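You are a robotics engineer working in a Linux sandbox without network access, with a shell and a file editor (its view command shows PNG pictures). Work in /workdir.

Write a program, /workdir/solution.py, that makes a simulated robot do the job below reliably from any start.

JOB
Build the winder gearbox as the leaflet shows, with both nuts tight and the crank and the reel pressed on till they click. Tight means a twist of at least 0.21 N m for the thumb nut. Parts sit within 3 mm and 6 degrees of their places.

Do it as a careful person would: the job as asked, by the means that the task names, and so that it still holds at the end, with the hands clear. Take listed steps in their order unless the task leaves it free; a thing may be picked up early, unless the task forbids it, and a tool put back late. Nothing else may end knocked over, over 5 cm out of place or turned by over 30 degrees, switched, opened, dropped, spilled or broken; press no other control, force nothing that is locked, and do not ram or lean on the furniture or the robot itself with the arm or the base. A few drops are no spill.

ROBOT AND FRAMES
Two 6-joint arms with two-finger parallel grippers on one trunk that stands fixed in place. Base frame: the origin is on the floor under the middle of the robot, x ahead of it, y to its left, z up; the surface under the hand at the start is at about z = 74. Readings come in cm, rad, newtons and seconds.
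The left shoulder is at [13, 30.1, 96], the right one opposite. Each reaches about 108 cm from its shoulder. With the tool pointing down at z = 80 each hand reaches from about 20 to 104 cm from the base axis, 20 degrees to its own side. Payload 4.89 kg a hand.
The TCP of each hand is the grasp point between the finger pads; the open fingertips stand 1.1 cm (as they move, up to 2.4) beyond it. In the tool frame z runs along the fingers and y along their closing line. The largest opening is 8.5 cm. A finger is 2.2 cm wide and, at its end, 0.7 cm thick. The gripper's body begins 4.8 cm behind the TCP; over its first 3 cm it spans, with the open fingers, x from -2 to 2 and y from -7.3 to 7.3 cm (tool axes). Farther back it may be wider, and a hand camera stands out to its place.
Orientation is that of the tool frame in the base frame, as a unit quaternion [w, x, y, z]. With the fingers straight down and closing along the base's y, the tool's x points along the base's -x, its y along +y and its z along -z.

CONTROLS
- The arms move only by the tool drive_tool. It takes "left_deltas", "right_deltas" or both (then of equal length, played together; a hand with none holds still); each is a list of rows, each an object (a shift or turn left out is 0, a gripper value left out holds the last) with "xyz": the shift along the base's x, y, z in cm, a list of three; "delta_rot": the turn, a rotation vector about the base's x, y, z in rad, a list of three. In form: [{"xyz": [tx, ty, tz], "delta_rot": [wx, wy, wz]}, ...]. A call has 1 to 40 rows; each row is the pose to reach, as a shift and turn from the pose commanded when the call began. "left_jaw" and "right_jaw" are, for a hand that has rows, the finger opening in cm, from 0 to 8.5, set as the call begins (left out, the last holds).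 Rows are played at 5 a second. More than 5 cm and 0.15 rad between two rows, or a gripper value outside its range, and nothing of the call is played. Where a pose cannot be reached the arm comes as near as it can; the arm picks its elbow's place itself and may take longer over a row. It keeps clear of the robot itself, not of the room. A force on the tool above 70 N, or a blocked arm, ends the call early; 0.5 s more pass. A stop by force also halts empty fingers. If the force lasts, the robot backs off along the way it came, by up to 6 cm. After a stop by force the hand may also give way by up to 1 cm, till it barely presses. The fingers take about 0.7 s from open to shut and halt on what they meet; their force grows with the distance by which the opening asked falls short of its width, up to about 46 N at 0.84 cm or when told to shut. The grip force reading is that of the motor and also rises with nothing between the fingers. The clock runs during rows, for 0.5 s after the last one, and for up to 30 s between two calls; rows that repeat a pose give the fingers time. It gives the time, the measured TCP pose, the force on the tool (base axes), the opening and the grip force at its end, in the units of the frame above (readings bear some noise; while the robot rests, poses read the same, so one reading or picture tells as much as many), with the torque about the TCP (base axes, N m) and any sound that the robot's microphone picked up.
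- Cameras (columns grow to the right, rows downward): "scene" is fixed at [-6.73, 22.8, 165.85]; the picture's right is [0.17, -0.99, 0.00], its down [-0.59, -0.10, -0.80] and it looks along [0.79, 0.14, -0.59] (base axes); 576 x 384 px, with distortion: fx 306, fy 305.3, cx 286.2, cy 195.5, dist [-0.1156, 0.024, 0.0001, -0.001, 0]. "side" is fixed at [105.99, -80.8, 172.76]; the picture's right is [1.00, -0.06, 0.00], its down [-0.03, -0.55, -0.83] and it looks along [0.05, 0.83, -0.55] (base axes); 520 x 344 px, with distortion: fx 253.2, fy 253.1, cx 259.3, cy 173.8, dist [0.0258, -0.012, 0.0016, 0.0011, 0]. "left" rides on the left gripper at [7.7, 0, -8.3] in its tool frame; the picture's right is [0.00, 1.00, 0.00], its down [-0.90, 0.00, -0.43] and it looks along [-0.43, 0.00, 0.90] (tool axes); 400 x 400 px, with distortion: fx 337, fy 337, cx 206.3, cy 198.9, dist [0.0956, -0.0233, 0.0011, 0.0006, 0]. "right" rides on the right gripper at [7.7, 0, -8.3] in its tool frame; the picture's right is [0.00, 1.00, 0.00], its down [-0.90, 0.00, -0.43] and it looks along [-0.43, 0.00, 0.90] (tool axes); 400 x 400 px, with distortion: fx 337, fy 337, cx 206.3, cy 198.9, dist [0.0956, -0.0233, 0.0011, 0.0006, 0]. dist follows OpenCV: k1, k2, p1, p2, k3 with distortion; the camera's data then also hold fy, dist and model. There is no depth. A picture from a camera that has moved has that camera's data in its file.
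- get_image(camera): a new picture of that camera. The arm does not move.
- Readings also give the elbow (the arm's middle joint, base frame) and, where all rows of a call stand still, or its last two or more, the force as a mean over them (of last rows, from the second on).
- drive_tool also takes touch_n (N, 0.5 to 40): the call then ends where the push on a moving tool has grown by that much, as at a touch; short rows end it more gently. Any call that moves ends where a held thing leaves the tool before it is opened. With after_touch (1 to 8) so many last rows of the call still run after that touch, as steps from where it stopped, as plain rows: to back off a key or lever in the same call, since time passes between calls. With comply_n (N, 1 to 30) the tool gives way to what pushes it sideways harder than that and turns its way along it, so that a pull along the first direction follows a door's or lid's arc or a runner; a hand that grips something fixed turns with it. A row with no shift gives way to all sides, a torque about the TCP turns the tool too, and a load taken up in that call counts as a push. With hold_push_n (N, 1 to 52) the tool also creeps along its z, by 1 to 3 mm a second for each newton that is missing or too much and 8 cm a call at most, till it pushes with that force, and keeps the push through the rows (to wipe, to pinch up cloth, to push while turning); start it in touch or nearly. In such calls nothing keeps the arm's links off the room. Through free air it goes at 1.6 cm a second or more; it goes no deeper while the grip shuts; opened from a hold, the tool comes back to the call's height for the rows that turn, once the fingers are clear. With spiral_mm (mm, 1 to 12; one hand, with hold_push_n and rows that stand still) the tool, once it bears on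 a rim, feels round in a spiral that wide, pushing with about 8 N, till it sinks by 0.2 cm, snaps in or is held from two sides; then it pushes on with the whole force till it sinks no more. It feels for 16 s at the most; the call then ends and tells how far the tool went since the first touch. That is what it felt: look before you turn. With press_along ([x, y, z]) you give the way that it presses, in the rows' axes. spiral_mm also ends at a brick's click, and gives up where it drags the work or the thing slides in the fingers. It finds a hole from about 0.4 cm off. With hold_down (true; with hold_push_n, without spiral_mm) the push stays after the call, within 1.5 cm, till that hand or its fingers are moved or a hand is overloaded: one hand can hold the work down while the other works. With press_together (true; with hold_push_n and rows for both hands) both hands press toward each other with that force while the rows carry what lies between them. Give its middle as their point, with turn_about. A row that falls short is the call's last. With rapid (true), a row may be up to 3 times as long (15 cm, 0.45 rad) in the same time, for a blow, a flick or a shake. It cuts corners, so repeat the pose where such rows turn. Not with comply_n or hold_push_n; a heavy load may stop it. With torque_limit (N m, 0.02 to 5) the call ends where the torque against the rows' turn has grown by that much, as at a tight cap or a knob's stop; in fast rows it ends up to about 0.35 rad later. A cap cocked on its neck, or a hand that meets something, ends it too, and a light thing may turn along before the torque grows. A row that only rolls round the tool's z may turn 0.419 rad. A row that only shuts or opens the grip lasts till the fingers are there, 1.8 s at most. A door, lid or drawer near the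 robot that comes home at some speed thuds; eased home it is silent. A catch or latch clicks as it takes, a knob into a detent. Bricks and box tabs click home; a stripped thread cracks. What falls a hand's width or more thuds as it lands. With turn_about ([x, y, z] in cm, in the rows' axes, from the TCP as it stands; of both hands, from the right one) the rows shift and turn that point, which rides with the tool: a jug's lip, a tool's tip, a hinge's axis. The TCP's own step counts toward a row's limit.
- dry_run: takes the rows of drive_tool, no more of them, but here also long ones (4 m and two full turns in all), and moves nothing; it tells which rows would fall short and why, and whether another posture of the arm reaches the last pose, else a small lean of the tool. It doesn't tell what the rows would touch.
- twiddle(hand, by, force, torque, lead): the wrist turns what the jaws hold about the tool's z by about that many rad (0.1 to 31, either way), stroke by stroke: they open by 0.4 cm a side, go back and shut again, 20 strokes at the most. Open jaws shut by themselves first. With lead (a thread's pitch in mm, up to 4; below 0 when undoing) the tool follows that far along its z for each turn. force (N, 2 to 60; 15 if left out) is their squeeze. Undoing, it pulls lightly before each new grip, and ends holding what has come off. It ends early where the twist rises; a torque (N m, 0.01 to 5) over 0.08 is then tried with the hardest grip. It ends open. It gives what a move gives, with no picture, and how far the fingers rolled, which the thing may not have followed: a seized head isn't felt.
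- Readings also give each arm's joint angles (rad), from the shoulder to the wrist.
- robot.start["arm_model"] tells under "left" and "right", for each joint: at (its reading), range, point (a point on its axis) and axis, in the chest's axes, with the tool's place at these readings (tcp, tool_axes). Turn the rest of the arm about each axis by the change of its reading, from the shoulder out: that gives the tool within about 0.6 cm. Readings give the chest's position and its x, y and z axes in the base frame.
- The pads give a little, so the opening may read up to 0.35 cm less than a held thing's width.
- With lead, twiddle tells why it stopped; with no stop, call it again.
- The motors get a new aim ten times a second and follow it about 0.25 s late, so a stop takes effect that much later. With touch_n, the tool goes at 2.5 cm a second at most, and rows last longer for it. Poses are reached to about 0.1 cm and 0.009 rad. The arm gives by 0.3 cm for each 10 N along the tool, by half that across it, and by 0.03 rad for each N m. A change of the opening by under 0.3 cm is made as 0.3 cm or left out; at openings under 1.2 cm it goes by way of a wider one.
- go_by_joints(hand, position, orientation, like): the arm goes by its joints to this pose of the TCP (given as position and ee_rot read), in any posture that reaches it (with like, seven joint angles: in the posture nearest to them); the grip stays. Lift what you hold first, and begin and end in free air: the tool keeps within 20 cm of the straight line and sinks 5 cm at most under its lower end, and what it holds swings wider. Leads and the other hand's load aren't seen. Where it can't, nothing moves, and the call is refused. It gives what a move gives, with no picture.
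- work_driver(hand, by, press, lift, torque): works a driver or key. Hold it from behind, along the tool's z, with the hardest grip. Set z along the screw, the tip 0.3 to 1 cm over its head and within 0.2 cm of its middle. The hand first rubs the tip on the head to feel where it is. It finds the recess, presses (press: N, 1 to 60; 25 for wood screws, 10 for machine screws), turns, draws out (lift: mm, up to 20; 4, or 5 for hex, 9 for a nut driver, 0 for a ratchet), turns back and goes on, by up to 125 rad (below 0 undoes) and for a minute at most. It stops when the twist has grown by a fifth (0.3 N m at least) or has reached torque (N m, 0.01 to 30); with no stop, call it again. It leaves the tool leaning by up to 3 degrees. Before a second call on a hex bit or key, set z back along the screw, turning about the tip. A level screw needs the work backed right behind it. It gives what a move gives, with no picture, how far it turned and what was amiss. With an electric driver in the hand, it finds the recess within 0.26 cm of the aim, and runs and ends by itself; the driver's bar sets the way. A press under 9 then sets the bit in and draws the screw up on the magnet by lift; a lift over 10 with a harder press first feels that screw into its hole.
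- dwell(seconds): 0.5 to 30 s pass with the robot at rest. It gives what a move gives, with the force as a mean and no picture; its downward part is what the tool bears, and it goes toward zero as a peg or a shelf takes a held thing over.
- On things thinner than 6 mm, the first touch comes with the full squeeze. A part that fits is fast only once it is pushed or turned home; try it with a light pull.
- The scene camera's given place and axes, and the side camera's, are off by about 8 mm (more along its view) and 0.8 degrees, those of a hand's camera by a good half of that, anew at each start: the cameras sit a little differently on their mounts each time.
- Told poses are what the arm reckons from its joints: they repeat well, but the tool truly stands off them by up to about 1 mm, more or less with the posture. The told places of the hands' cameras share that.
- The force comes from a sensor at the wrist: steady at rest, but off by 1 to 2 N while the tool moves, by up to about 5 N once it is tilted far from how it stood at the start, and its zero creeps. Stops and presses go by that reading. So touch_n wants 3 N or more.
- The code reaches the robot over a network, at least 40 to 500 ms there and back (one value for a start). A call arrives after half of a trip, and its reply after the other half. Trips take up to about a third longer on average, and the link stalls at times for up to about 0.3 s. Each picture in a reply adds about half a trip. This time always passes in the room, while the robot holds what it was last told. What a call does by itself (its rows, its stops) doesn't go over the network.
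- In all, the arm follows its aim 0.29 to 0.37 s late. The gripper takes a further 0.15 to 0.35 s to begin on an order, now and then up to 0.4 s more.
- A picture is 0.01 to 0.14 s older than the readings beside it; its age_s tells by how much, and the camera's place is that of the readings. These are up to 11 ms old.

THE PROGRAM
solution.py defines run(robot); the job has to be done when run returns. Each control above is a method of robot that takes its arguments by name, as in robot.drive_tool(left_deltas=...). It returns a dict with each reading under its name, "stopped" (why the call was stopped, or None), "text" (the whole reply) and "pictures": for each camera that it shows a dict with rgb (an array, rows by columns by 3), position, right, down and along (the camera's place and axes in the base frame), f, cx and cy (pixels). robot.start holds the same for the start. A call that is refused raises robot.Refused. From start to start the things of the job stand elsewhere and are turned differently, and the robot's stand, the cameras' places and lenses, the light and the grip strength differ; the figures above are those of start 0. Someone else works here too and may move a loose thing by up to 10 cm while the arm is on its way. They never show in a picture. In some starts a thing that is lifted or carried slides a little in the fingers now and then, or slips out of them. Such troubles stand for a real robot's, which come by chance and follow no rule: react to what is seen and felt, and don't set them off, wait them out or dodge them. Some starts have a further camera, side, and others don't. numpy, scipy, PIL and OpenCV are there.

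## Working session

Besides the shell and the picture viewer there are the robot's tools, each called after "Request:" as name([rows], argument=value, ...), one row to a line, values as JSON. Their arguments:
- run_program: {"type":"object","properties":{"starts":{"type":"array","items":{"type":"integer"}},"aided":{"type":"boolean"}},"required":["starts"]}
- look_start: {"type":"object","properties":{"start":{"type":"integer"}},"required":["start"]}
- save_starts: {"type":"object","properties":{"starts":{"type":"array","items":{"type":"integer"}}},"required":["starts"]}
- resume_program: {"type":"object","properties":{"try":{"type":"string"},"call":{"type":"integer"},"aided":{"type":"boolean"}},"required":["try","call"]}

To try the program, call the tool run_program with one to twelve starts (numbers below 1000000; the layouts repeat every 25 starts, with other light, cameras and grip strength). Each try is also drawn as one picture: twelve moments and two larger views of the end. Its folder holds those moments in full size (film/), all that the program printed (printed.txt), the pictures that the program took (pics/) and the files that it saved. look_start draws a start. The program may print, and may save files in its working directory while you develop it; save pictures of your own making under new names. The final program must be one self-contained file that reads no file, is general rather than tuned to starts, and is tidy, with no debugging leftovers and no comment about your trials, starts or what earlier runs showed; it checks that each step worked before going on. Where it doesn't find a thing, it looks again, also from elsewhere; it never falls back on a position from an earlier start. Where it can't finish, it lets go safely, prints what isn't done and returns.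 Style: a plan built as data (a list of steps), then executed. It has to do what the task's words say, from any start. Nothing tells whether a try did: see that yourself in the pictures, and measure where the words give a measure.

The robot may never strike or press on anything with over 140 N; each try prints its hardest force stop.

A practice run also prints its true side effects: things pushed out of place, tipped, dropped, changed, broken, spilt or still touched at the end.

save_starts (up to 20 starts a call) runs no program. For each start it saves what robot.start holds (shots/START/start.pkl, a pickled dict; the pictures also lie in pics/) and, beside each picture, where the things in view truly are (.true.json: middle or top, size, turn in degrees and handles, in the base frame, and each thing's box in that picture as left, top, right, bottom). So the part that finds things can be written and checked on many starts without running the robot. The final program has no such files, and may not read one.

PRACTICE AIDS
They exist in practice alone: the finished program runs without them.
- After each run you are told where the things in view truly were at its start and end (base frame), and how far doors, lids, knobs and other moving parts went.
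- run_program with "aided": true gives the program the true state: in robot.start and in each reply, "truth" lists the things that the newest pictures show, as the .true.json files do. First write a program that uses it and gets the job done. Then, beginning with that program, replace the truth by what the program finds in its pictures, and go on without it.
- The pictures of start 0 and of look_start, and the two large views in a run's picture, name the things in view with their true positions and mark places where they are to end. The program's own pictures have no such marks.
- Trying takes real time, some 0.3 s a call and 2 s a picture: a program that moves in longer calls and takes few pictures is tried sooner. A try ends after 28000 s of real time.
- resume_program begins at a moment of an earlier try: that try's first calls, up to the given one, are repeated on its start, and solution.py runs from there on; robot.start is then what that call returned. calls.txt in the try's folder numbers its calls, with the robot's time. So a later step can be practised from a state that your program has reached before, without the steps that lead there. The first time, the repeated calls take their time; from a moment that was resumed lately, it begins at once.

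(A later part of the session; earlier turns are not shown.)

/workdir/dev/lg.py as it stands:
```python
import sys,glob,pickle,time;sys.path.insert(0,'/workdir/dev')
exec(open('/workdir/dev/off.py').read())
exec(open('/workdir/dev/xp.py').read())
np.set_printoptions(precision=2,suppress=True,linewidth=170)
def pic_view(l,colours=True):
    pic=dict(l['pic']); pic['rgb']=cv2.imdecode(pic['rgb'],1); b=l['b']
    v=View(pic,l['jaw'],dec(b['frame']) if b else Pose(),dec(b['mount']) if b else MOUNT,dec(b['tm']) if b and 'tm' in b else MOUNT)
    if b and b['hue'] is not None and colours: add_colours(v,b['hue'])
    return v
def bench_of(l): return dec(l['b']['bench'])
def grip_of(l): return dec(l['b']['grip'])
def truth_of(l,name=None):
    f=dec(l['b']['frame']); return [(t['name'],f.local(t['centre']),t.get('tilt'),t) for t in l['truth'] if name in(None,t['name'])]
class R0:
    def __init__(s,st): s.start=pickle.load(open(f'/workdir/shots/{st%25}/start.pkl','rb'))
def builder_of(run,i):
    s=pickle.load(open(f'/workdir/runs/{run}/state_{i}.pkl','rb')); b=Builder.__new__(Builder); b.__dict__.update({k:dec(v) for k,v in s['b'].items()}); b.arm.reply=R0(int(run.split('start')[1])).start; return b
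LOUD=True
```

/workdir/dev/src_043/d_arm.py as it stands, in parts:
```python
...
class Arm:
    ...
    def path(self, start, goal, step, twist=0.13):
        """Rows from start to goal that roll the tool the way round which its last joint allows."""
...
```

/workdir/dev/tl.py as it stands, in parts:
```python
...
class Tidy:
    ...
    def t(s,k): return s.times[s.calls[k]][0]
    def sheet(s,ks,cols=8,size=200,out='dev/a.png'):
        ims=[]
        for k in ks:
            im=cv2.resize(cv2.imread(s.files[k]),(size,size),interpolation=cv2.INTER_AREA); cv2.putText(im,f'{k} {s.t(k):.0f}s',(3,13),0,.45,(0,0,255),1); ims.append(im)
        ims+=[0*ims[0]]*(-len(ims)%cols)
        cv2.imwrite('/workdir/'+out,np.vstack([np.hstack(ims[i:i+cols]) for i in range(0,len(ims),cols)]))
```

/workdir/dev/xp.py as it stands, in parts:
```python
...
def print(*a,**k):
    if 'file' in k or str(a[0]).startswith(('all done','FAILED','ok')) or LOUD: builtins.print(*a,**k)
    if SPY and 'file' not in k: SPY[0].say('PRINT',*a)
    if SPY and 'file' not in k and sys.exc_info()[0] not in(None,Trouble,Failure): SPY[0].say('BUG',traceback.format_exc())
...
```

Request:
run_program(starts=[325,329,331,332,334,338,339,341,342,345,347,348])

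```text
start 325: the program ran to its end; ended at 1313 s after 528 calls; force stops 0; side effects: none; picture: runs/043_start325/film.png
truly, at the start (base frame, cm): steel axle middle [99.8, 44.7, 77.5], turned -135.0 degrees; steel axle middle [94.2, 39.0, 77.5], turned -135.0 degrees; crank gear middle [81.2, 56.6, 77.5], turned 162.0 degrees; short spacer middle [57.5, 10.5, 75.5], turned -35.0 degrees; long spacer middle [64.8, 16.8, 76.0], turned 104.0 degrees; double gear middle [87.9, 47.6, 76.0], turned -70.0 degrees; double gear middle [100.2, 58.7, 75.7], turned -79.0 degrees; reel gear middle [73.3, 51.1, 76.5], turned -157.0 degrees; short spacer middle [55.2, 8.6, 75.5], turned -20.0 degrees; metal pillar middle [60.7, 15.7, 76.5], turned -59.0 degrees; metal pillar middle [54.2, 4.9, 75.5], turned 18.0 degrees; acrylic cover middle [81.0, 27.9, 76.5], turned -135.0 degrees; thumb nut middle [52.9, 32.2, 75.2], turned 38.0 degrees; thumb nut middle [54.5, 20.6, 75.7], turned 120.0 degrees; crank middle [45.3, 22.0, 75.9], turned 105.0 degrees; take-up reel middle [89.2, 25.8, 75.8], turned 49.0 degrees
truly, at the end (base frame, cm): steel axle middle [73.8, 37.8, 78.3], turned -104.0 degrees; steel axle middle [71.2, 35.1, 78.3], turned -105.0 degrees; crank gear middle [76.6, 40.4, 79.5], turned -174.0 degrees; long spacer middle [68.5, 32.4, 78.0], turned 176.0 degrees; double gear middle [73.8, 37.8, 78.0], turned -39.0 degrees; double gear middle [71.2, 35.1, 79.0], turned -54.0 degrees; reel gear middle [68.5, 32.4, 80.5], turned -139.0 degrees; metal pillar middle [80.5, 44.3, 78.5], turned 0.0 degrees; metal pillar middle [64.6, 28.5, 78.5], turned 109.0 degrees; acrylic cover middle [72.5, 36.4, 80.4], turned -135.0 degrees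; thumb nut middle [80.5, 44.3, 81.4], turned 76.0 degrees; thumb nut middle [64.5, 28.5, 81.4], turned 155.0 degrees; crank middle [75.6, 39.4, 82.6], turned -135.0 degrees; take-up reel middle [68.5, 32.4, 82.2], turned 134.0 degrees; gearbox base middle [72.5, 36.4, 78.6], turned -135.0 degrees; gearbox kit board middle [75.3, 33.6, 75.1], turned -135.0 degrees
fit the short spacer at x = +1.9 cm: the short spacer is no longer where it was
fit the pillar at x = +11.2 cm: a move was cut short (stopped in row 13 (left hand): the held thing left the tool)
The gearbox is built.

start 329: the program ran to its end; ended at 1128 s after 463 calls; force stops 0; side effects: none; picture: runs/043_start329/film.png
truly, at the start (base frame, cm): steel axle middle [94.2, 32.0, 77.5], turned -135.0 degrees; crank gear middle [98.6, 49.8, 77.5], turned -19.0 degrees; short spacer middle [55.9, 17.2, 75.5], turned 95.0 degrees; long spacer middle [55.2, 1.0, 76.0], turned 94.0 degrees; double gear middle [92.8, 41.2, 76.0], turned -91.0 degrees; double gear middle [95.7, 56.1, 75.7], turned 36.0 degrees; reel gear middle [88.6, 49.3, 76.5], turned 118.0 degrees; short spacer middle [54.1, 20.7, 75.5], turned 118.0 degrees; metal pillar middle [63.5, 30.4, 76.5], turned 169.0 degrees; metal pillar middle [44.9, 9.5, 76.5], turned 89.0 degrees; acrylic cover middle [81.0, 20.9, 76.5], turned -135.0 degrees; thumb nut middle [67.9, 35.1, 75.7], turned -140.0 degrees; thumb nut middle [52.7, 12.8, 75.7], turned -173.0 degrees; crank middle [58.5, 27.8, 75.9], turned -66.0 degrees; take-up reel middle [69.7, 4.9, 76.1], turned -118.0 degrees; address label middle [52.5, -10.8, 81.5], turned -135.0 degrees
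truly, at the end (base frame, cm): steel axle middle [73.8, 30.7, 78.3], turned -90.0 degrees; steel axle middle [71.1, 28.0, 78.3], turned -90.0 degrees; crank gear middle [76.5, 33.4, 79.5], turned 44.0 degrees; double gear middle [73.8, 30.7, 78.0], turned -78.0 degrees; double gear middle [71.2, 28.0, 79.0], turned 76.0 degrees; reel gear middle [68.5, 25.3, 80.5], turned 146.0 degrees; metal pillar middle [64.5, 21.4, 78.5], turned 167.0 degrees; acrylic cover middle [72.5, 29.3, 80.4], turned -135.0 degrees; thumb nut middle [80.4, 37.3, 81.4], turned -70.0 degrees; thumb nut middle [64.5, 21.4, 81.4], turned -132.0 degrees; crank middle [75.5, 32.4, 82.6], turned -137.0 degrees; take-up reel middle [68.5, 25.3, 82.2], turned -56.0 degrees; gearbox base middle [72.5, 29.3, 78.6], turned -135.0 degrees; gearbox kit board middle [75.3, 26.5, 75.1], turned -135.0 degrees; address label middle [52.5, -10.8, 81.5], turned -135.0 degrees; label feeder middle [55.9, -14.2, 77.7], turned -135.0 degrees
The gearbox is built.

start 331: the program ran to its end; ended at 1455 s after 546 calls; force stops 0; side effects: none; picture: runs/043_start331/film.png
truly, at the start (base frame, cm): crank gear middle [91.6, 40.4, 77.5], turned -58.0 degrees; long spacer middle [64.6, 34.9, 76.0], turned 136.0 degrees; double gear middle [68.9, 37.9, 76.0], turned -148.0 degrees; double gear middle [88.2, 49.6, 76.0], turned -58.0 degrees; reel gear middle [81.7, 55.2, 76.1], turned -152.0 degrees; metal pillar middle [50.9, 20.1, 76.5], turned -148.0 degrees; metal pillar middle [68.4, 16.5, 76.5], turned 39.0 degrees; acrylic cover middle [81.0, 20.9, 76.5], turned -135.0 degrees; thumb nut middle [54.9, 22.8, 75.7], turned -177.0 degrees; thumb nut middle [59.3, 5.8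, 75.7], turned -148.0 degrees; crank middle [55.1, 0.0, 75.9], turned 93.0 degrees; take-up reel middle [71.8, -0.6, 75.6], turned -62.0 degrees; address label middle [52.5, -10.8, 81.5], turned -135.0 degrees; label feeder middle [55.9, -14.2, 77.7], turned -135.0 degrees; gearbox base middle [72.5, 29.3, 78.6], turned -135.0 degrees; gearbox leaflet middle [93.7, -4.2, 87.3], turned -137.0 degrees
truly, at the end (base frame, cm): steel axle middle [73.8, 30.7, 78.3], turned -89.0 degrees; steel axle middle [71.1, 28.0, 78.3], turned -91.0 degrees; double gear middle [73.9, 30.7, 78.0], turned -104.0 degrees; double gear middle [71.2, 28.0, 79.0], turned -32.0 degrees; reel gear middle [68.5, 25.3, 80.5], turned -133.0 degrees; acrylic cover middle [72.5, 29.4, 80.4], turned -135.0 degrees; thumb nut middle [80.4, 37.3, 81.4], turned -139.0 degrees; thumb nut middle [64.6, 21.4, 81.4], turned -90.0 degrees; crank middle [75.6, 32.4, 82.6], turned -135.0 degrees; take-up reel middle [68.5, 25.3, 82.2], turned 36.0 degrees; gearbox base middle [72.5, 29.3, 78.6], turned -135.0 degrees; gearbox kit board middle [75.3, 26.5, 75.1], turned -135.0 degrees; address label middle [52.5, -10.8, 81.5], turned -135.0 degrees; label feeder middle [55.9, -14.2, 77.7], turned -135.0 degrees; gearbox leaflet middle [93.7, -4.2, 87.3], turned -137.0 degrees; dice pack middle [110.3, 48.1, 74.9], turned -131.0 degrees
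fit the pillar at x = +11.2 cm: the pillar does not go down onto its seat
fit the reel at x = +5.7 cm: a move was cut short (stopped in row 7 (left hand): the held thing left the tool)
The gearbox is built.

start 332: the program ran to its end; ended at 1251 s after 459 calls; force stops 0; side effects: none; picture: runs/043_start332/film.png
truly, at the start (base frame, cm): steel axle middle [99.8, 37.6, 77.5], turned -135.0 degrees; steel axle middle [97.0, 34.8, 77.5], turned -135.0 degrees; steel axle middle [94.2, 32.0, 77.5], turned -135.0 degrees; crank gear middle [70.0, 38.3, 77.5], turned -82.0 degrees; short spacer middle [58.3, 5.7, 75.5], turned -161.0 degrees; long spacer middle [53.4, 4.0, 76.0], turned 120.0 degrees; double gear middle [77.4, 47.2, 76.0], turned 139.0 degrees; double gear middle [97.9, 44.1, 76.0], turned -164.0 degrees; reel gear middle [83.9, 51.6, 76.5], turned 100.0 degrees; short spacer middle [54.2, 8.8, 75.5], turned 125.0 degrees; metal pillar middle [53.0, 22.1, 76.5], turned -110.0 degrees; metal pillar middle [62.8, 13.2, 76.5], turned 20.0 degrees; acrylic cover middle [81.0, 20.9, 76.5], turned -135.0 degrees; thumb nut middle [59.7, 29.1, 75.7], turned 109.0 degrees; thumb nut middle [44.5, 7.9, 75.1], turned 86.0 degrees; crank middle [51.0, 12.8, 75.9], turned -104.0 degrees
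truly, at the end (base frame, cm): steel axle middle [73.8, 30.7, 78.3], turned -90.0 degrees; steel axle middle [71.2, 28.0, 78.3], turned -90.0 degrees; crank gear middle [76.6, 33.4, 79.5], turned -39.0 degrees; double gear middle [73.8, 30.8, 78.0], turned 167.0 degrees; double gear middle [71.2, 28.0, 79.0], turned -129.0 degrees; reel gear middle [68.5, 25.4, 80.5], turned 131.0 degrees; metal pillar middle [64.6, 21.5, 78.5], turned -68.0 degrees; acrylic cover middle [72.5, 29.4, 80.4], turned -135.0 degrees; thumb nut middle [80.4, 37.3, 81.4], turned 155.0 degrees; thumb nut middle [64.6, 21.5, 81.4], turned 123.0 degrees; crank middle [75.6, 32.4, 82.6], turned -136.0 degrees; take-up reel middle [68.5, 25.4, 82.2], turned -75.0 degrees; gearbox base middle [72.5, 29.4, 78.6], turned -135.0 degrees; gearbox kit board middle [75.3, 26.5, 75.1], turned -135.0 degrees; address label middle [52.5, -10.8, 81.5], turned -135.0 degrees; label feeder middle [55.9, -14.2, 77.7], turned -135.0 degrees
The gearbox is built.

start 334: the program ran to its end; ended at 1389 s after 487 calls; force stops 0; side effects: none; picture: runs/043_start334/film.png
truly, at the start (base frame, cm): steel axle middle [99.1, 51.1, 77.5], turned -135.0 degrees; steel axle middle [96.3, 48.2, 77.5], turned -135.0 degrees; steel axle middle [93.5, 45.4, 77.5], turned -135.0 degrees; steel axle middle [90.7, 42.6, 77.5], turned -135.0 degrees; crank gear middle [68.8, 52.8, 77.5], turned 113.0 degrees; short spacer middle [41.2, 25.7, 75.5], turned -123.0 degrees; long spacer middle [55.3, 38.7, 76.0], turned -27.0 degrees; double gear middle [76.9, 58.7, 76.0], turned 141.0 degrees; double gear middle [97.1, 56.9, 76.0], turned 61.0 degrees; reel gear middle [87.3, 46.2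, 76.5], turned -30.0 degrees; short spacer middle [63.9, 24.6, 75.5], turned 158.0 degrees; metal pillar middle [48.0, 35.9, 74.9], turned 45.0 degrees; metal pillar middle [57.6, 27.6, 76.5], turned 74.0 degrees; acrylic cover middle [77.4, 31.5, 76.5], turned -135.0 degrees; thumb nut middle [38.6, 21.1, 75.2], turned 158.0 degrees; thumb nut middle [45.9, 15.9, 75.7], turned -58.0 degrees
truly, at the end (base frame, cm): steel axle middle [73.0, 44.0, 78.3], turned -104.0 degrees; steel axle middle [70.3, 41.3, 78.3], turned -98.0 degrees; steel axle middle [67.6, 38.6, 78.3], turned -104.0 degrees; steel axle middle [64.9, 35.9, 78.3], turned -105.0 degrees; crank gear middle [73.0, 44.0, 79.5], turned 119.0 degrees; short spacer middle [70.3, 41.3, 79.5], turned -73.0 degrees; long spacer middle [64.9, 35.9, 78.0], turned 4.0 degrees; double gear middle [70.3, 41.3, 78.0], turned -178.0 degrees; double gear middle [67.6, 38.6, 79.0], turned 88.0 degrees; reel gear middle [64.9, 35.9, 80.5], turned 5.0 degrees; short spacer middle [67.6, 38.6, 77.5], turned -149.0 degrees; metal pillar middle [61.1, 32.0, 78.5], turned -142.0 degrees; metal pillar middle [76.9, 47.9, 78.5], turned 118.0 degrees; acrylic cover middle [69.0, 40.0, 80.4], turned -135.0 degrees; thumb nut middle [61.1, 32.0, 81.4], turned -140.0 degrees; thumb nut middle [76.9, 47.9, 81.4], turned -11.0 degrees
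The gearbox is built.

start 338: the program ran to its end; ended at 1233 s after 523 calls; force stops 0; side effects: none; picture: runs/043_start338/film.png
truly, at the start (base frame, cm): crank gear middle [81.2, 49.1, 77.5], turned 9.0 degrees; short spacer middle [70.0, 38.3, 75.5], turned 28.0 degrees; long spacer middle [51.2, 23.9, 75.0], turned 22.0 degrees; double gear middle [87.5, 41.0, 76.0], turned 89.0 degrees; double gear middle [95.4, 56.7, 75.6], turned 4.0 degrees; reel gear middle [102.6, 49.7, 76.2], turned -115.0 degrees; short spacer middle [57.1, 17.0, 75.5], turned -130.0 degrees; metal pillar middle [43.6, 16.0, 75.5], turned 92.0 degrees; metal pillar middle [55.8, 11.4, 76.5], turned 147.0 degrees; acrylic cover middle [81.0, 20.9, 76.5], turned -135.0 degrees; thumb nut middle [48.8, 14.8, 75.7], turned 72.0 degrees; thumb nut middle [63.8, 35.8, 75.3], turned 180.0 degrees; crank middle [45.2, 7.7, 75.5], turned -164.0 degrees; take-up reel middle [79.7, 5.9, 75.1], turned -82.0 degrees; address label middle [52.5, -10.8, 81.5], turned -135.0 degrees; label feeder middle [55.9, -14.2, 77.7], turned -135.0 degrees
truly, at the end (base frame, cm): steel axle middle [73.8, 30.7, 78.3], turned -90.0 degrees; steel axle middle [71.2, 28.0, 78.3], turned -90.0 degrees; double gear middle [73.8, 30.7, 78.0], turned 109.0 degrees; double gear middle [71.2, 28.0, 79.0], turned 56.0 degrees; reel gear middle [68.5, 25.3, 80.5], turned -83.0 degrees; metal pillar middle [64.5, 21.5, 78.5], turned 153.0 degrees; metal pillar middle [80.5, 37.2, 78.5], turned -153.0 degrees; acrylic cover middle [72.5, 29.3, 80.4], turned -135.0 degrees; thumb nut middle [64.5, 21.5, 81.4], turned 119.0 degrees; thumb nut middle [80.5, 37.2, 81.4], turned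 -150.0 degrees; crank middle [75.6, 32.4, 82.6], turned -135.0 degrees; take-up reel middle [68.5, 25.3, 82.2], turned -13.0 degrees; gearbox base middle [72.5, 29.3, 78.6], turned -135.0 degrees; gearbox kit board middle [75.3, 26.5, 75.1], turned -135.0 degrees; address label middle [52.5, -10.8, 81.5], turned -135.0 degrees; label feeder middle [55.9, -14.2, 77.7], turned -135.0 degrees
fit the long spacer at x = +5.7 cm: the long spacer has slid in the fingers
The gearbox is built.

start 339: the program ran to its end; ended at 1207 s after 451 calls; force stops 0; side effects: none; picture: runs/043_start339/film.png
truly, at the start (base frame, cm): steel axle middle [102.7, 40.4, 77.5], turned -135.0 degrees; steel axle middle [99.8, 37.6, 77.5], turned -135.0 degrees; steel axle middle [97.0, 34.8, 77.5], turned -135.0 degrees; crank gear middle [78.8, 49.3, 77.5], turned -171.0 degrees; short spacer middle [71.9, 16.5, 75.5], turned 114.0 degrees; long spacer middle [53.7, 2.3, 76.0], turned 167.0 degrees; double gear middle [89.8, 39.6, 76.0], turned -135.0 degrees; double gear middle [96.4, 48.4, 76.0], turned -134.0 degrees; reel gear middle [88.5, 54.7, 76.5], turned 47.0 degrees; short spacer middle [53.7, 16.3, 75.5], turned -71.0 degrees; metal pillar middle [63.6, 36.6, 75.5], turned -179.0 degrees; metal pillar middle [70.0, 45.2, 74.9], turned -135.0 degrees; acrylic cover middle [81.0, 20.9, 76.5], turned -135.0 degrees; thumb nut middle [50.6, 20.9, 75.7], turned -172.0 degrees; thumb nut middle [59.5, 28.6, 75.7], turned -17.0 degrees; crank middle [46.2, 9.5, 75.9], turned 24.0 degrees
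truly, at the end (base frame, cm): steel axle middle [73.8, 30.7, 78.3], turned -89.0 degrees; steel axle middle [71.1, 28.1, 78.3], turned -90.0 degrees; crank gear middle [76.5, 33.4, 79.5], turned -146.0 degrees; double gear middle [73.8, 30.7, 78.0], turned -114.0 degrees; double gear middle [71.1, 28.1, 79.0], turned -105.0 degrees; reel gear middle [68.4, 25.4, 80.5], turned 74.0 degrees; acrylic cover middle [72.5, 29.4, 80.4], turned -135.0 degrees; thumb nut middle [64.5, 21.5, 81.4], turned -134.0 degrees; thumb nut middle [80.4, 37.3, 81.4], turned 21.0 degrees; crank middle [75.5, 32.4, 82.6], turned -135.0 degrees; take-up reel middle [68.4, 25.4, 82.2], turned 51.0 degrees; gearbox base middle [72.4, 29.4, 78.6], turned -135.0 degrees; gearbox kit board middle [75.3, 26.5, 75.1], turned -135.0 degrees; address label middle [52.5, -10.8, 81.5], turned -135.0 degrees; label feeder middle [55.9, -14.2, 77.7], turned -135.0 degrees; gearbox leaflet middle [98.9, 3.0, 87.3], turned -134.0 degrees
The gearbox is built.

start 341: the program ran to its end; ended at 1259 s after 509 calls; force stops 0; side effects: none; picture: runs/043_start341/film.png
truly, at the start (base frame, cm): steel axle middle [99.1, 51.1, 77.5], turned -135.0 degrees; steel axle middle [93.5, 45.4, 77.5], turned -135.0 degrees; steel axle middle [90.7, 42.6, 77.5], turned -135.0 degrees; crank gear middle [82.2, 64.3, 77.5], turned 164.0 degrees; short spacer middle [49.4, 9.4, 74.5], turned 160.0 degrees; long spacer middle [44.7, 28.4, 76.0], turned 117.0 degrees; double gear middle [67.5, 50.8, 76.0], turned -69.0 degrees; double gear middle [91.4, 53.2, 76.0], turned -50.0 degrees; reel gear middle [91.1, 67.3, 76.3], turned 39.0 degrees; short spacer middle [71.2, 30.8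, 75.5], turned -52.0 degrees; metal pillar middle [47.4, 17.7, 76.5], turned 177.0 degrees; metal pillar middle [52.9, 32.7, 76.5], turned 30.0 degrees; acrylic cover middle [77.4, 31.5, 76.5], turned -135.0 degrees; thumb nut middle [47.5, 34.1, 75.0], turned -52.0 degrees; thumb nut middle [54.7, 37.5, 75.7], turned 35.0 degrees; crank middle [42.5, 22.0, 75.9], turned 33.0 degrees
truly, at the end (base frame, cm): steel axle middle [70.2, 41.3, 78.3], turned -101.0 degrees; steel axle middle [67.6, 38.6, 78.3], turned -102.0 degrees; crank gear middle [73.0, 44.0, 79.5], turned 162.0 degrees; double gear middle [70.2, 41.3, 78.0], turned -24.0 degrees; double gear middle [67.6, 38.6, 79.0], turned -18.0 degrees; reel gear middle [64.9, 36.0, 80.5], turned 50.0 degrees; metal pillar middle [61.0, 32.1, 78.5], turned -119.0 degrees; metal pillar middle [76.8, 47.9, 78.5], turned 66.0 degrees; acrylic cover middle [68.9, 40.0, 80.4], turned -135.0 degrees; thumb nut middle [61.0, 32.1, 81.4], turned -6.0 degrees; thumb nut middle [76.8, 47.9, 81.4], turned 70.0 degrees; crank middle [72.0, 43.0, 82.6], turned -135.0 degrees; take-up reel middle [64.9, 36.0, 82.2], turned 92.0 degrees; gearbox base middle [68.9, 40.0, 78.6], turned -135.0 degrees; gearbox kit board middle [71.8, 37.1, 75.1], turned -135.0 degrees; gearbox leaflet middle [95.8, 15.0, 87.3], turned -133.0 degrees
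fit the crank gear at x = -5.7 cm: the crank gear is no longer where it was
The gearbox is built.

start 342: the program ran to its end; ended at 1191 s after 493 calls; force stops 0; side effects: none; picture: runs/043_start342/film.png
truly, at the start (base frame, cm): crank gear middle [86.3, 45.5, 77.5], turned -167.0 degrees; short spacer middle [53.2, 3.7, 75.5], turned 17.0 degrees; long spacer middle [58.8, 24.2, 76.0], turned 119.0 degrees; double gear middle [89.8, 39.6, 76.0], turned -135.0 degrees; double gear middle [96.2, 46.0, 76.0], turned -115.0 degrees; reel gear middle [83.8, 56.2, 76.3], turned 63.0 degrees; short spacer middle [61.2, 15.6, 75.5], turned 4.0 degrees; metal pillar middle [41.5, 14.6, 75.5], turned 40.0 degrees; metal pillar middle [56.3, 30.9, 74.9], turned -135.0 degrees; acrylic cover middle [81.0, 20.9, 76.5], turned -135.0 degrees; thumb nut middle [65.7, 10.5, 75.7], turned 17.0 degrees; thumb nut middle [73.9, 41.1, 75.7], turned 143.0 degrees; crank middle [47.7, 11.6, 75.9], turned 47.0 degrees; take-up reel middle [63.0, 0.8, 76.1], turned -159.0 degrees; address label middle [52.5, -10.8, 81.5], turned -135.0 degrees; label feeder middle [55.9, -14.2, 77.7], turned -135.0 degrees
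truly, at the end (base frame, cm): steel axle middle [73.9, 30.7, 78.3], turned -88.0 degrees; steel axle middle [71.2, 28.0, 78.3], turned -90.0 degrees; crank gear middle [76.6, 33.4, 79.5], turned -122.0 degrees; double gear middle [73.9, 30.7, 78.0], turned -97.0 degrees; double gear middle [71.2, 28.0, 79.0], turned -80.0 degrees; reel gear middle [68.6, 25.3, 80.5], turned 88.0 degrees; metal pillar middle [64.6, 21.4, 78.5], turned 107.0 degrees; metal pillar middle [80.4, 37.3, 78.5], turned -42.0 degrees; acrylic cover middle [72.5, 29.3, 80.4], turned -135.0 degrees; thumb nut middle [80.4, 37.3, 81.4], turned 72.0 degrees; thumb nut middle [64.6, 21.4, 81.4], turned -147.0 degrees; crank middle [75.6, 32.4, 82.6], turned -136.0 degrees; take-up reel middle [68.6, 25.3, 82.2], turned -97.0 degrees; gearbox base middle [72.5, 29.3, 78.6], turned -135.0 degrees; gearbox kit board middle [75.3, 26.5, 75.1], turned -135.0 degrees; address label middle [52.5, -10.8, 81.5], turned -135.0 degrees
The gearbox is built.

start 345: the program ran to its end; ended at 1390 s after 509 calls; force stops 0; side effects: none; picture: runs/043_start345/film.png
truly, at the start (base frame, cm): steel axle middle [102.7, 40.4, 77.5], turned -135.0 degrees; steel axle middle [97.0, 34.8, 77.5], turned -135.0 degrees; steel axle middle [94.2, 32.0, 77.5], turned -135.0 degrees; crank gear middle [84.1, 41.7, 77.5], turned -3.0 degrees; short spacer middle [63.0, 32.5, 75.5], turned 66.0 degrees; long spacer middle [63.0, 37.3, 74.7], turned 40.0 degrees; double gear middle [71.9, 45.2, 75.6], turned 25.0 degrees; double gear middle [93.6, 50.3, 76.0], turned -179.0 degrees; reel gear middle [87.8, 58.1, 76.5], turned -1.0 degrees; short spacer middle [65.1, 11.5, 75.5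], turned -125.0 degrees; metal pillar middle [89.0, 36.3, 76.5], turned 24.0 degrees; metal pillar middle [51.1, 19.2, 76.5], turned -38.0 degrees; acrylic cover middle [81.0, 20.9, 76.5], turned -135.0 degrees; thumb nut middle [54.7, 16.1, 75.7], turned 130.0 degrees; thumb nut middle [40.6, 14.9, 74.8], turned 1.0 degrees; crank middle [53.6, 6.2, 75.9], turned -63.0 degrees
truly, at the end (base frame, cm): steel axle middle [76.5, 33.4, 78.3], turned -90.0 degrees; steel axle middle [73.8, 30.8, 78.3], turned -89.0 degrees; steel axle middle [71.1, 28.1, 78.3], turned -90.0 degrees; steel axle middle [68.5, 25.4, 78.3], turned -98.0 degrees; crank gear middle [76.6, 33.5, 79.5], turned -2.0 degrees; short spacer middle [71.1, 28.1, 77.5], turned 101.0 degrees; double gear middle [73.8, 30.7, 78.0], turned 74.0 degrees; double gear middle [71.1, 28.1, 79.0], turned -154.0 degrees; short spacer middle [73.8, 30.8, 79.5], turned -58.0 degrees; metal pillar middle [64.5, 21.5, 78.5], turned 68.0 degrees; metal pillar middle [80.4, 37.4, 78.5], turned 15.0 degrees; acrylic cover middle [72.5, 29.5, 80.4], turned -135.0 degrees; thumb nut middle [80.4, 37.3, 81.4], turned 179.0 degrees; thumb nut middle [64.6, 21.5, 81.4], turned 73.0 degrees; crank middle [75.6, 32.5, 82.6], turned -135.0 degrees; take-up reel middle [68.4, 25.4, 82.2], turned -15.0 degrees
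screw on the thumb nut at x = -11.2 cm: the fingers closed to 0.00 cm, which is not the thumb nut
fit the crank at x = -5.7 cm: a move was cut short (stopped in row 3 (left hand): the held thing left the tool)
The gearbox is built.

start 347: the program ran to its end; ended at 1304 s after 506 calls; force stops 0; side effects: none; picture: runs/043_start347/film.png
truly, at the start (base frame, cm): crank gear middle [93.3, 39.8, 77.5], turned 110.0 degrees; short spacer middle [54.0, 22.6, 75.5], turned 106.0 degrees; long spacer middle [67.8, 15.1, 76.0], turned 121.0 degrees; double gear middle [69.2, 38.6, 76.0], turned 128.0 degrees; double gear middle [97.7, 51.8, 76.0], turned -138.0 degrees; reel gear middle [89.8, 58.8, 76.5], turned -173.0 degrees; short spacer middle [61.2, 28.0, 75.5], turned -28.0 degrees; metal pillar middle [53.4, 28.6, 74.9], turned 44.0 degrees; metal pillar middle [45.6, 20.6, 74.9], turned -138.0 degrees; acrylic cover middle [81.0, 20.9, 76.5], turned -135.0 degrees; thumb nut middle [64.0, 33.3, 75.7], turned 121.0 degrees; thumb nut middle [44.4, 14.6, 75.7], turned 116.0 degrees; crank middle [54.9, 6.8, 75.9], turned 161.0 degrees; take-up reel middle [71.7, 0.9, 75.7], turned -15.0 degrees; address label middle [52.5, -10.8, 81.5], turned -135.0 degrees; label feeder middle [55.9, -14.2, 77.7], turned -135.0 degrees
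truly, at the end (base frame, cm): steel axle middle [73.8, 30.7, 78.3], turned -88.0 degrees; steel axle middle [71.1, 28.0, 78.3], turned -90.0 degrees; crank gear middle [76.5, 33.4, 79.5], turned 172.0 degrees; double gear middle [73.9, 30.7, 78.0], turned 168.0 degrees; double gear middle [71.1, 28.1, 79.0], turned -104.0 degrees; reel gear middle [68.5, 25.4, 80.5], turned -167.0 degrees; metal pillar middle [64.6, 21.4, 78.5], turned 75.0 degrees; acrylic cover middle [72.5, 29.4, 80.4], turned -135.0 degrees; thumb nut middle [80.4, 37.3, 81.4], turned 162.0 degrees; thumb nut middle [64.6, 21.4, 81.4], turned 174.0 degrees; crank middle [75.5, 32.4, 82.6], turned -134.0 degrees; take-up reel middle [68.5, 25.4, 82.2], turned 44.0 degrees; gearbox base middle [72.5, 29.4, 78.6], turned -135.0 degrees; gearbox kit board middle [75.3, 26.5, 75.1], turned -135.0 degrees; address label middle [52.5, -10.8, 81.5], turned -135.0 degrees; gearbox leaflet middle [100.8, 11.4, 87.3], turned -140.0 degrees
fit the long spacer at x = +5.7 cm: a move was cut short (stopped in row 2 (left hand): the held thing left the tool)
The gearbox is built.

start 348: the program ran to its end; ended at 1282 s after 488 calls; force stops 0; side effects: none; picture: runs/043_start348/film.png
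truly, at the start (base frame, cm): steel axle middle [102.7, 40.4, 77.5], turned -135.0 degrees; steel axle middle [99.8, 37.6, 77.5], turned -135.0 degrees; steel axle middle [97.0, 34.8, 77.5], turned -135.0 degrees; steel axle middle [94.2, 32.0, 77.5], turned -135.0 degrees; crank gear middle [92.9, 56.4, 77.5], turned 136.0 degrees; short spacer middle [53.3, 4.0, 75.5], turned -124.0 degrees; long spacer middle [59.2, 24.4, 76.0], turned 41.0 degrees; double gear middle [74.6, 44.2, 76.0], turned 145.0 degrees; double gear middle [92.6, 38.8, 76.0], turned -150.0 degrees; reel gear middle [86.3, 51.0, 76.5], turned -170.0 degrees; short spacer middle [44.3, 13.9, 75.5], turned 64.0 degrees; metal pillar middle [49.5, 8.1, 76.5], turned -14.0 degrees; metal pillar middle [42.7, 6.8, 74.9], turned 136.0 degrees; acrylic cover middle [81.0, 20.9, 76.5], turned -135.0 degrees; thumb nut middle [54.0, 22.1, 75.7], turned -90.0 degrees; thumb nut middle [55.4, 9.7, 75.7], turned -132.0 degrees
truly, at the end (base frame, cm): steel axle middle [76.5, 33.4, 78.3], turned -90.0 degrees; steel axle middle [73.8, 30.7, 78.3], turned -90.0 degrees; steel axle middle [71.1, 28.0, 78.3], turned -90.0 degrees; steel axle middle [68.4, 25.3, 78.3], turned -89.0 degrees; crank gear middle [76.5, 33.4, 79.5], turned 146.0 degrees; short spacer middle [71.1, 28.0, 77.5], turned -52.0 degrees; long spacer middle [68.4, 25.4, 78.0], turned 127.0 degrees; double gear middle [73.8, 30.7, 78.0], turned 179.0 degrees; double gear middle [71.1, 28.0, 79.0], turned -110.0 degrees; reel gear middle [68.4, 25.3, 80.5], turned -133.0 degrees; short spacer middle [73.8, 30.7, 79.5], turned 134.0 degrees; metal pillar middle [80.3, 37.2, 78.5], turned 54.0 degrees; metal pillar middle [64.5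, 21.4, 78.5], turned 138.0 degrees; acrylic cover middle [72.5, 29.4, 80.4], turned -135.0 degrees; thumb nut middle [64.5, 21.5, 81.4], turned -45.0 degrees; thumb nut middle [80.4, 37.3, 81.4], turned -69.0 degrees
screw on the thumb nut at x = -11.2 cm: the fingers closed to 0.00 cm, which is not the thumb nut
The gearbox is built.
```

```bash
cd /workdir; ls runs/043_start334 runs/043_start334/film; cat dev/tl.py; python3 -c "
from PIL import Image; im=Image.open('runs/043_start334/film.png'); print(im.size)"
```

```text
runs/043_start334:
calls.txt
film
film.png
pics
printed.txt
solution.py

runs/043_start334/film:
00_0s.png
01_39s.png
02_101s.png
03_149s.png
04_219s.png
05_311s.png
06_387s.png
07_533s.png
08_740s.png
09_997s.png
10_1192s.png
11_1389s.png
# offline helpers for runs of the tidy file (pics + json only)
exec(open('/workdir/dev/lg.py').read())
import json
class Tidy:
    def __init__(s,run,hand=None):
        s.dir=f'/workdir/runs/{run}'; s.st=int(run.split('start')[1]); s.hand=hand or ('right' if s.st%25 in(2,12,24) else 'left')
        s.times={int(l.split()[0]):(float(l.split()[1]),l.split()[3]) for l in open(s.dir+'/calls.txt') if l[0].isdigit()}
        s.files=sorted((f for f in glob.glob(f'{s.dir}/pics/*_{s.hand}.png') if not os.path.basename(f).startswith('000')),key=lambda f:int(os.path.basename(f).split('_')[0]))
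        s.ids=[int(os.path.basename(f).split('_')[0]) for f in s.files]
        s.calls=[n for n,(t,c) in s.times.items() if c=='get_image'][-len(s.files):]
        for k in range(5):
            m=spot_marks(s.raw(k,8.5),77.0)
            if m: break
        V=[s.raw(k+1+i,PLATE_VIEWS[i][3]) for i in range(4)]
        s.frame,s.mount,s.q=calibrate(V,kit_frame(*m),MOUNT); s.hue=wood_hue(V)
        s.arm=Arm(R0(s.st),s.hand); s.arm.frame,s.arm.mount=s.frame,s.mount
    def raw(s,k,jaw):
        p=json.load(open(s.files[k][:-3]+'json')); p['rgb']=cv2.imread(s.files[k])[:,:,::-1]
        return View(p,jaw,Pose(),MOUNT,MOUNT)
    def view(s,k,jaw=8.5):
        v=s.raw(k,jaw); v.place(s.frame,s.mount); add_colours(v,s.hue); return v
    def t(s,k): return s.times[s.calls[k]][0]
    def sheet(s,ks,cols=8,size=200,out='dev/a.png'):
        ims=[]
        for k in ks:
            im=cv2.resize(cv2.imread(s.files[k]),(size,size),interpolation=cv2.INTER_AREA); cv2.putText(im,f'{k} {s.t(k):.0f}s',(3,13),0,.45,(0,0,255),1); ims.append(im)
        ims+=[0*ims[0]]*(-len(ims)%cols)
        cv2.imwrite('/workdir/'+out,np.vstack([np.hstack(ims[i:i+cols]) for i in range(0,len(ims),cols)]))
(1280, 1000)
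```

View /workdir/runs/043_start334/film.png

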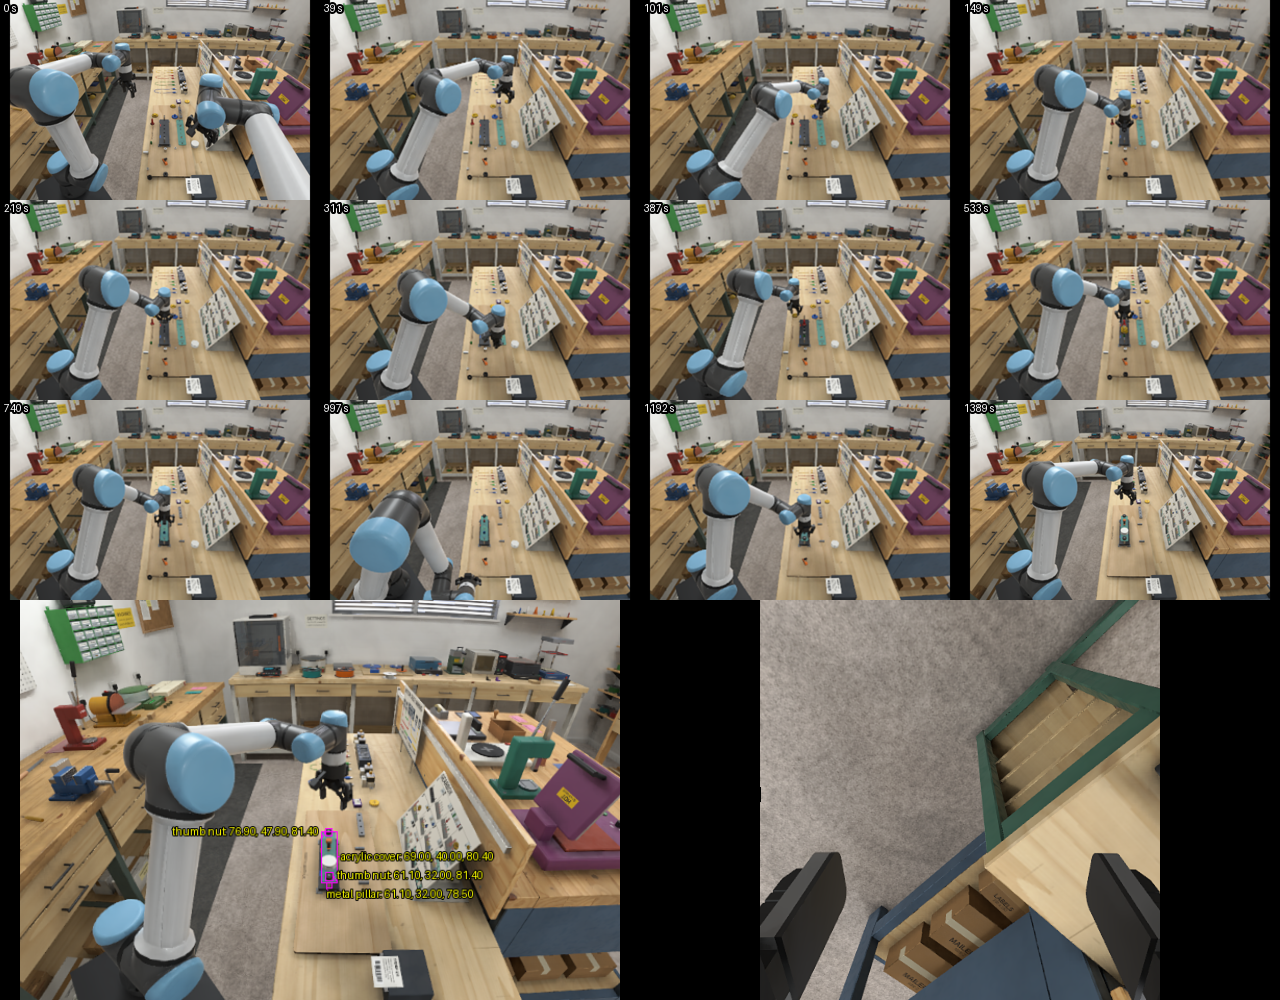

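```bash
cd /workdir; python3 - <<'E'
import cv2,glob,os,numpy as np
A=[];B=[]
for d in sorted(glob.glob('runs/043_*')):
    f=sorted(glob.glob(d+'/pics/*_left.png'),key=lambda f:int(os.path.basename(f).split('_')[0]))[-1]
    im=cv2.resize(cv2.imread(f),(320,320),interpolation=cv2.INTER_AREA); cv2.putText(im,d[-3:],(4,18),0,.6,(0,0,255),2); A.append(im)
    im=cv2.imread(sorted(glob.glob(d+'/film/*.png'))[-1]); h,w=im.shape[:2]
    im=cv2.resize(im[int(.3*h):int(.97*h),int(.33*w):int(.75*w)],(320,320),interpolation=cv2.INTER_CUBIC); cv2.putText(im,d[-3:],(4,18),0,.6,(0,0,255),2); B.append(im)
for L,n in((A,'a'),(B,'b')): cv2.imwrite(f'dev/{n}.png',np.vstack([np.hstack(L[i:i+4]) for i in range(0,12,4)]))
E
```

```text
(no output)
```

View /workdir/dev/a.png

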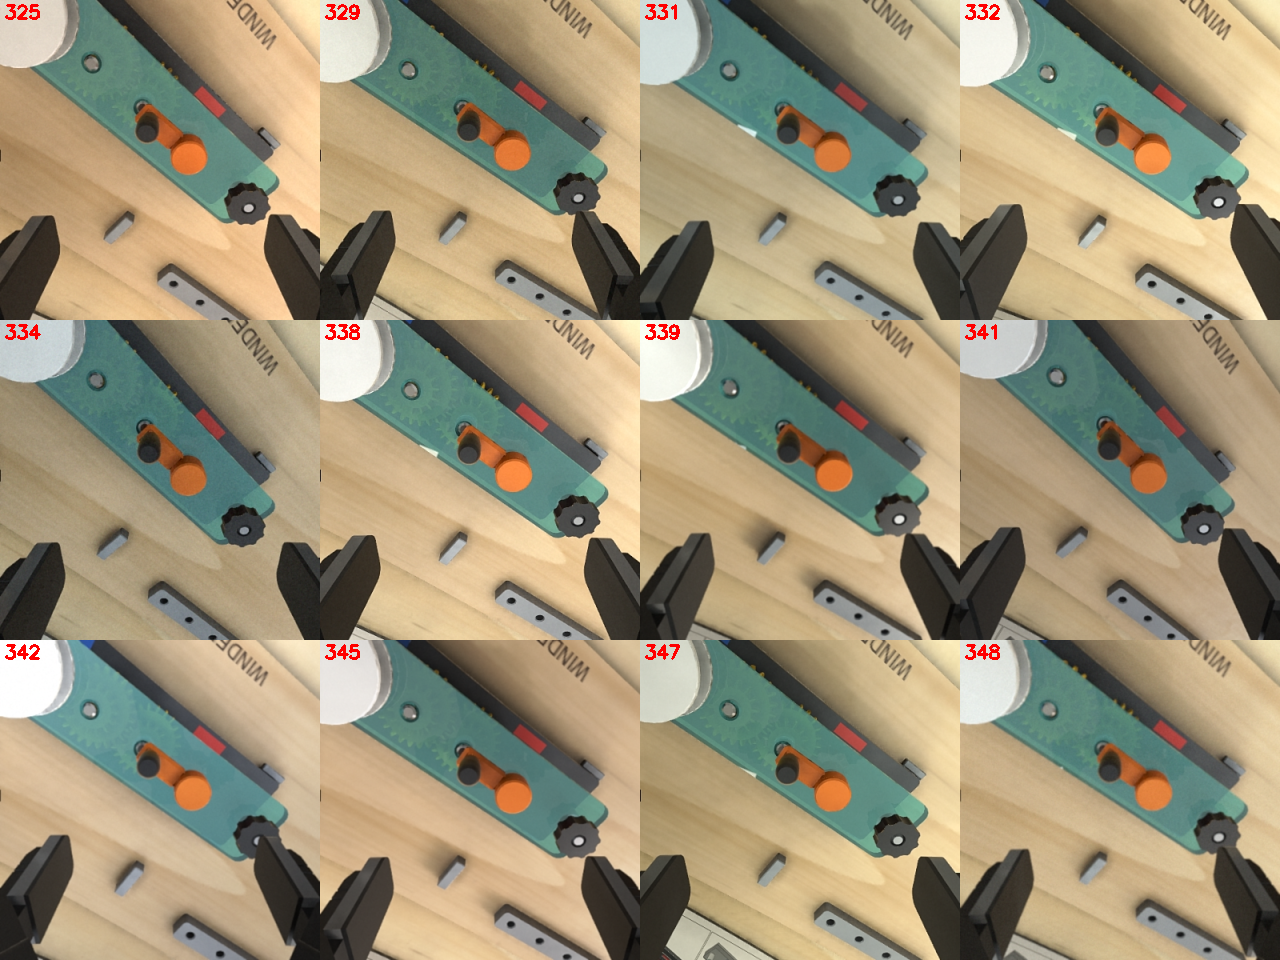

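View /workdir/dev/b.png

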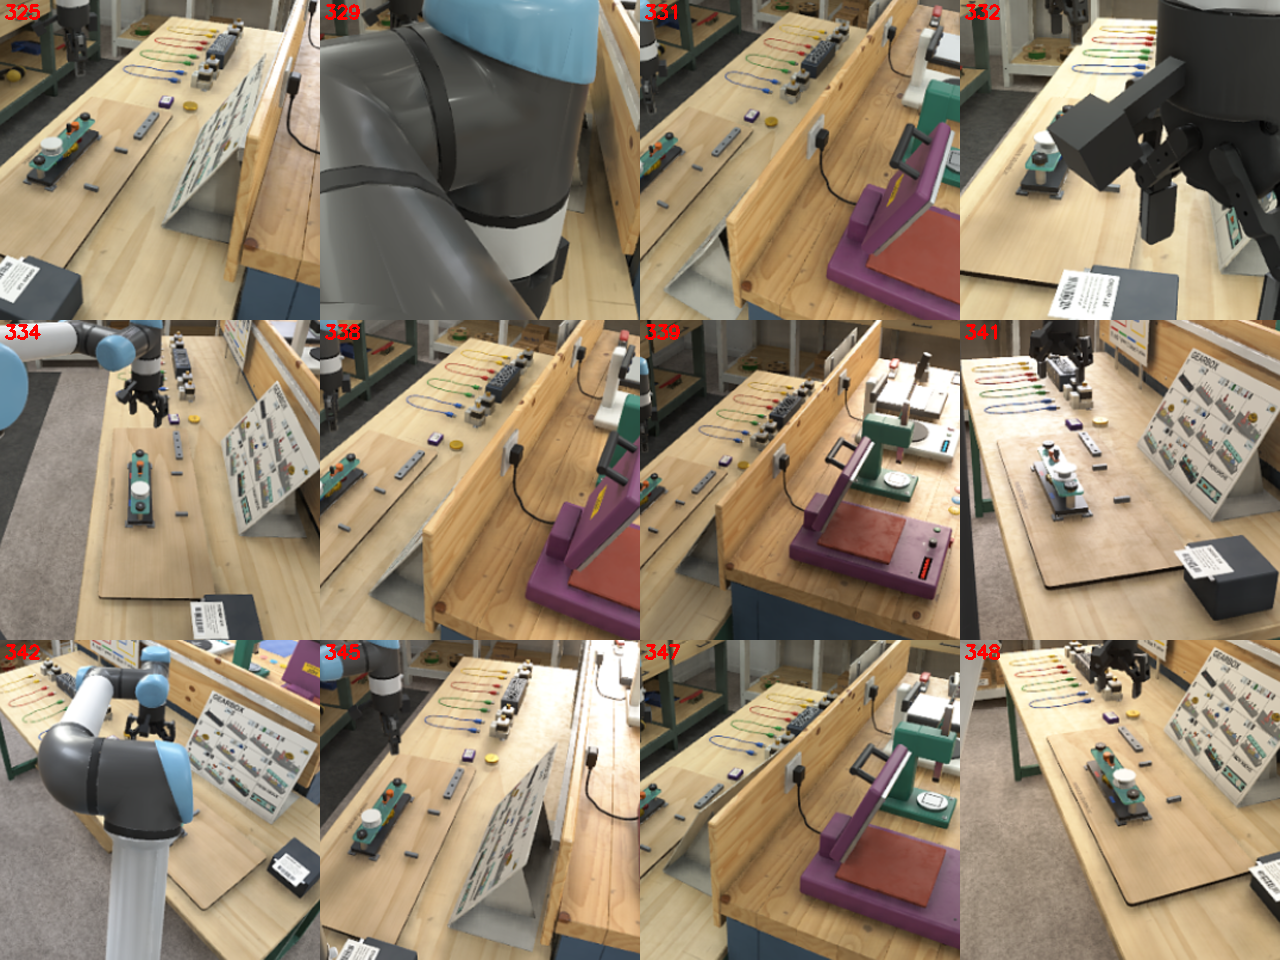

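```bash
cd /workdir; python3 - <<'E'
exec(open('dev/tl.py').read())
out=[]
for run in ('043_start345','043_start348','043_start331'):
    T=Tidy(run); print(run,len(T.files),[(k,round(T.t(k))) for k in range(48,len(T.files))])
    print(open(T.dir+'/printed.txt').read())
    print([(n,t,c) for n,(t,c) in T.times.items() if c=='twiddle'][:1])
E
```

```text
043_start345 113 [(48, 426), (49, 439), (50, 457), (51, 462), (52, 466), (53, 470), (54, 483), (55, 500), (56, 504), (57, 508), (58, 513), (59, 526), (60, 536), (61, 542), (62, 546), (63, 550), (64, 564), (65, 588), (66, 592), (67, 595), (68, 600), (69, 613), (70, 628), (71, 633), (72, 636), (73, 641), (74, 654), (75, 670), (76, 676), (77, 678), (78, 683), (79, 696), (80, 707), (81, 730), (82, 733), (83, 737), (84, 752), (85, 760), (86, 764), (87, 767), (88, 771), (89, 784), (90, 972), (91, 975), (92, 980), (93, 994), (94, 1184), (95, 1187), (96, 1197), (97, 1225), (98, 1228), (99, 1236), (100, 1254), (101, 1261), (102, 1264), (103, 1268), (104, 1279), (105, 1293), (106, 1306), (107, 1337), (108, 1340), (109, 1345), (110, 1359), (111, 1369), (112, 1387)]
screw on the thumb nut at x = -11.2 cm: the fingers closed to 0.00 cm, which is not the thumb nut
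fit the crank at x = -5.7 cm: a move was cut short (stopped in row 3 (left hand): the held thing left the tool)
The gearbox is built.

[(384, 832.4, 'twiddle')]
043_start348 106 [(48, 415), (49, 426), (50, 432), (51, 434), (52, 439), (53, 451), (54, 461), (55, 466), (56, 469), (57, 473), (58, 485), (59, 495), (60, 500), (61, 503), (62, 508), (63, 521), (64, 534), (65, 540), (66, 543), (67, 550), (68, 577), (69, 580), (70, 585), (71, 597), (72, 610), (73, 616), (74, 618), (75, 622), (76, 634), (77, 644), (78, 665), (79, 668), (80, 672), (81, 686), (82, 694), (83, 698), (84, 701), (85, 704), (86, 717), (87, 897), (88, 900), (89, 904), (90, 916), (91, 1095), (92, 1098), (93, 1110), (94, 1138), (95, 1141), (96, 1150), (97, 1162), (98, 1174), (99, 1204), (100, 1207), (101, 1211), (102, 1224), (103, 1233), (104, 1262), (105, 1279)]
screw on the thumb nut at x = -11.2 cm: the fingers closed to 0.00 cm, which is not the thumb nut
The gearbox is built.

[(366, 763.5, 'twiddle')]
043_start331 118 [(48, 423), (49, 426), (50, 430), (51, 442), (52, 459), (53, 464), (54, 468), (55, 473), (56, 486), (57, 496), (58, 502), (59, 505), (60, 511), (61, 534), (62, 537), (63, 541), (64, 554), (65, 565), (66, 569), (67, 572), (68, 577), (69, 590), (70, 605), (71, 610), (72, 613), (73, 619), (74, 631), (75, 682), (76, 685), (77, 688), (78, 691), (79, 694), (80, 699), (81, 712), (82, 726), (83, 731), (84, 734), (85, 738), (86, 750), (87, 764), (88, 785), (89, 788), (90, 793), (91, 805), (92, 999), (93, 1002), (94, 1006), (95, 1019), (96, 1210), (97, 1213), (98, 1226), (99, 1249), (100, 1252), (101, 1262), (102, 1290), (103, 1294), (104, 1302), (105, 1315), (106, 1328), (107, 1358), (108, 1362), (109, 1366), (110, 1385), (111, 1389), (112, 1392), (113, 1395), (114, 1399), (115, 1412), (116, 1422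), (117, 1452)]
fit the pillar at x = +11.2 cm: the pillar does not go down onto its seat
fit the reel at x = +5.7 cm: a move was cut short (stopped in row 7 (left hand): the held thing left the tool)
The gearbox is built.

[(397, 859.9, 'twiddle')]
```

```bash
cd /workdir; python3 - <<'E'
exec(open('dev/tl.py').read())
Tidy('043_start345').sheet([81,82,83,84,85,86],6,260,'dev/s1.png')
Tidy('043_start348').sheet([78,79,80,81,82,83],6,260,'dev/s2.png')
Tidy('043_start331').sheet([70,71,72,73,74,75,76,77,78,79,80,81],6,260,'dev/s3.png')
cv2.imwrite('dev/a.png',np.vstack([cv2.imread(f'dev/s{i}.png') for i in (1,2,3)]))
E
```

```text
(no output)
```

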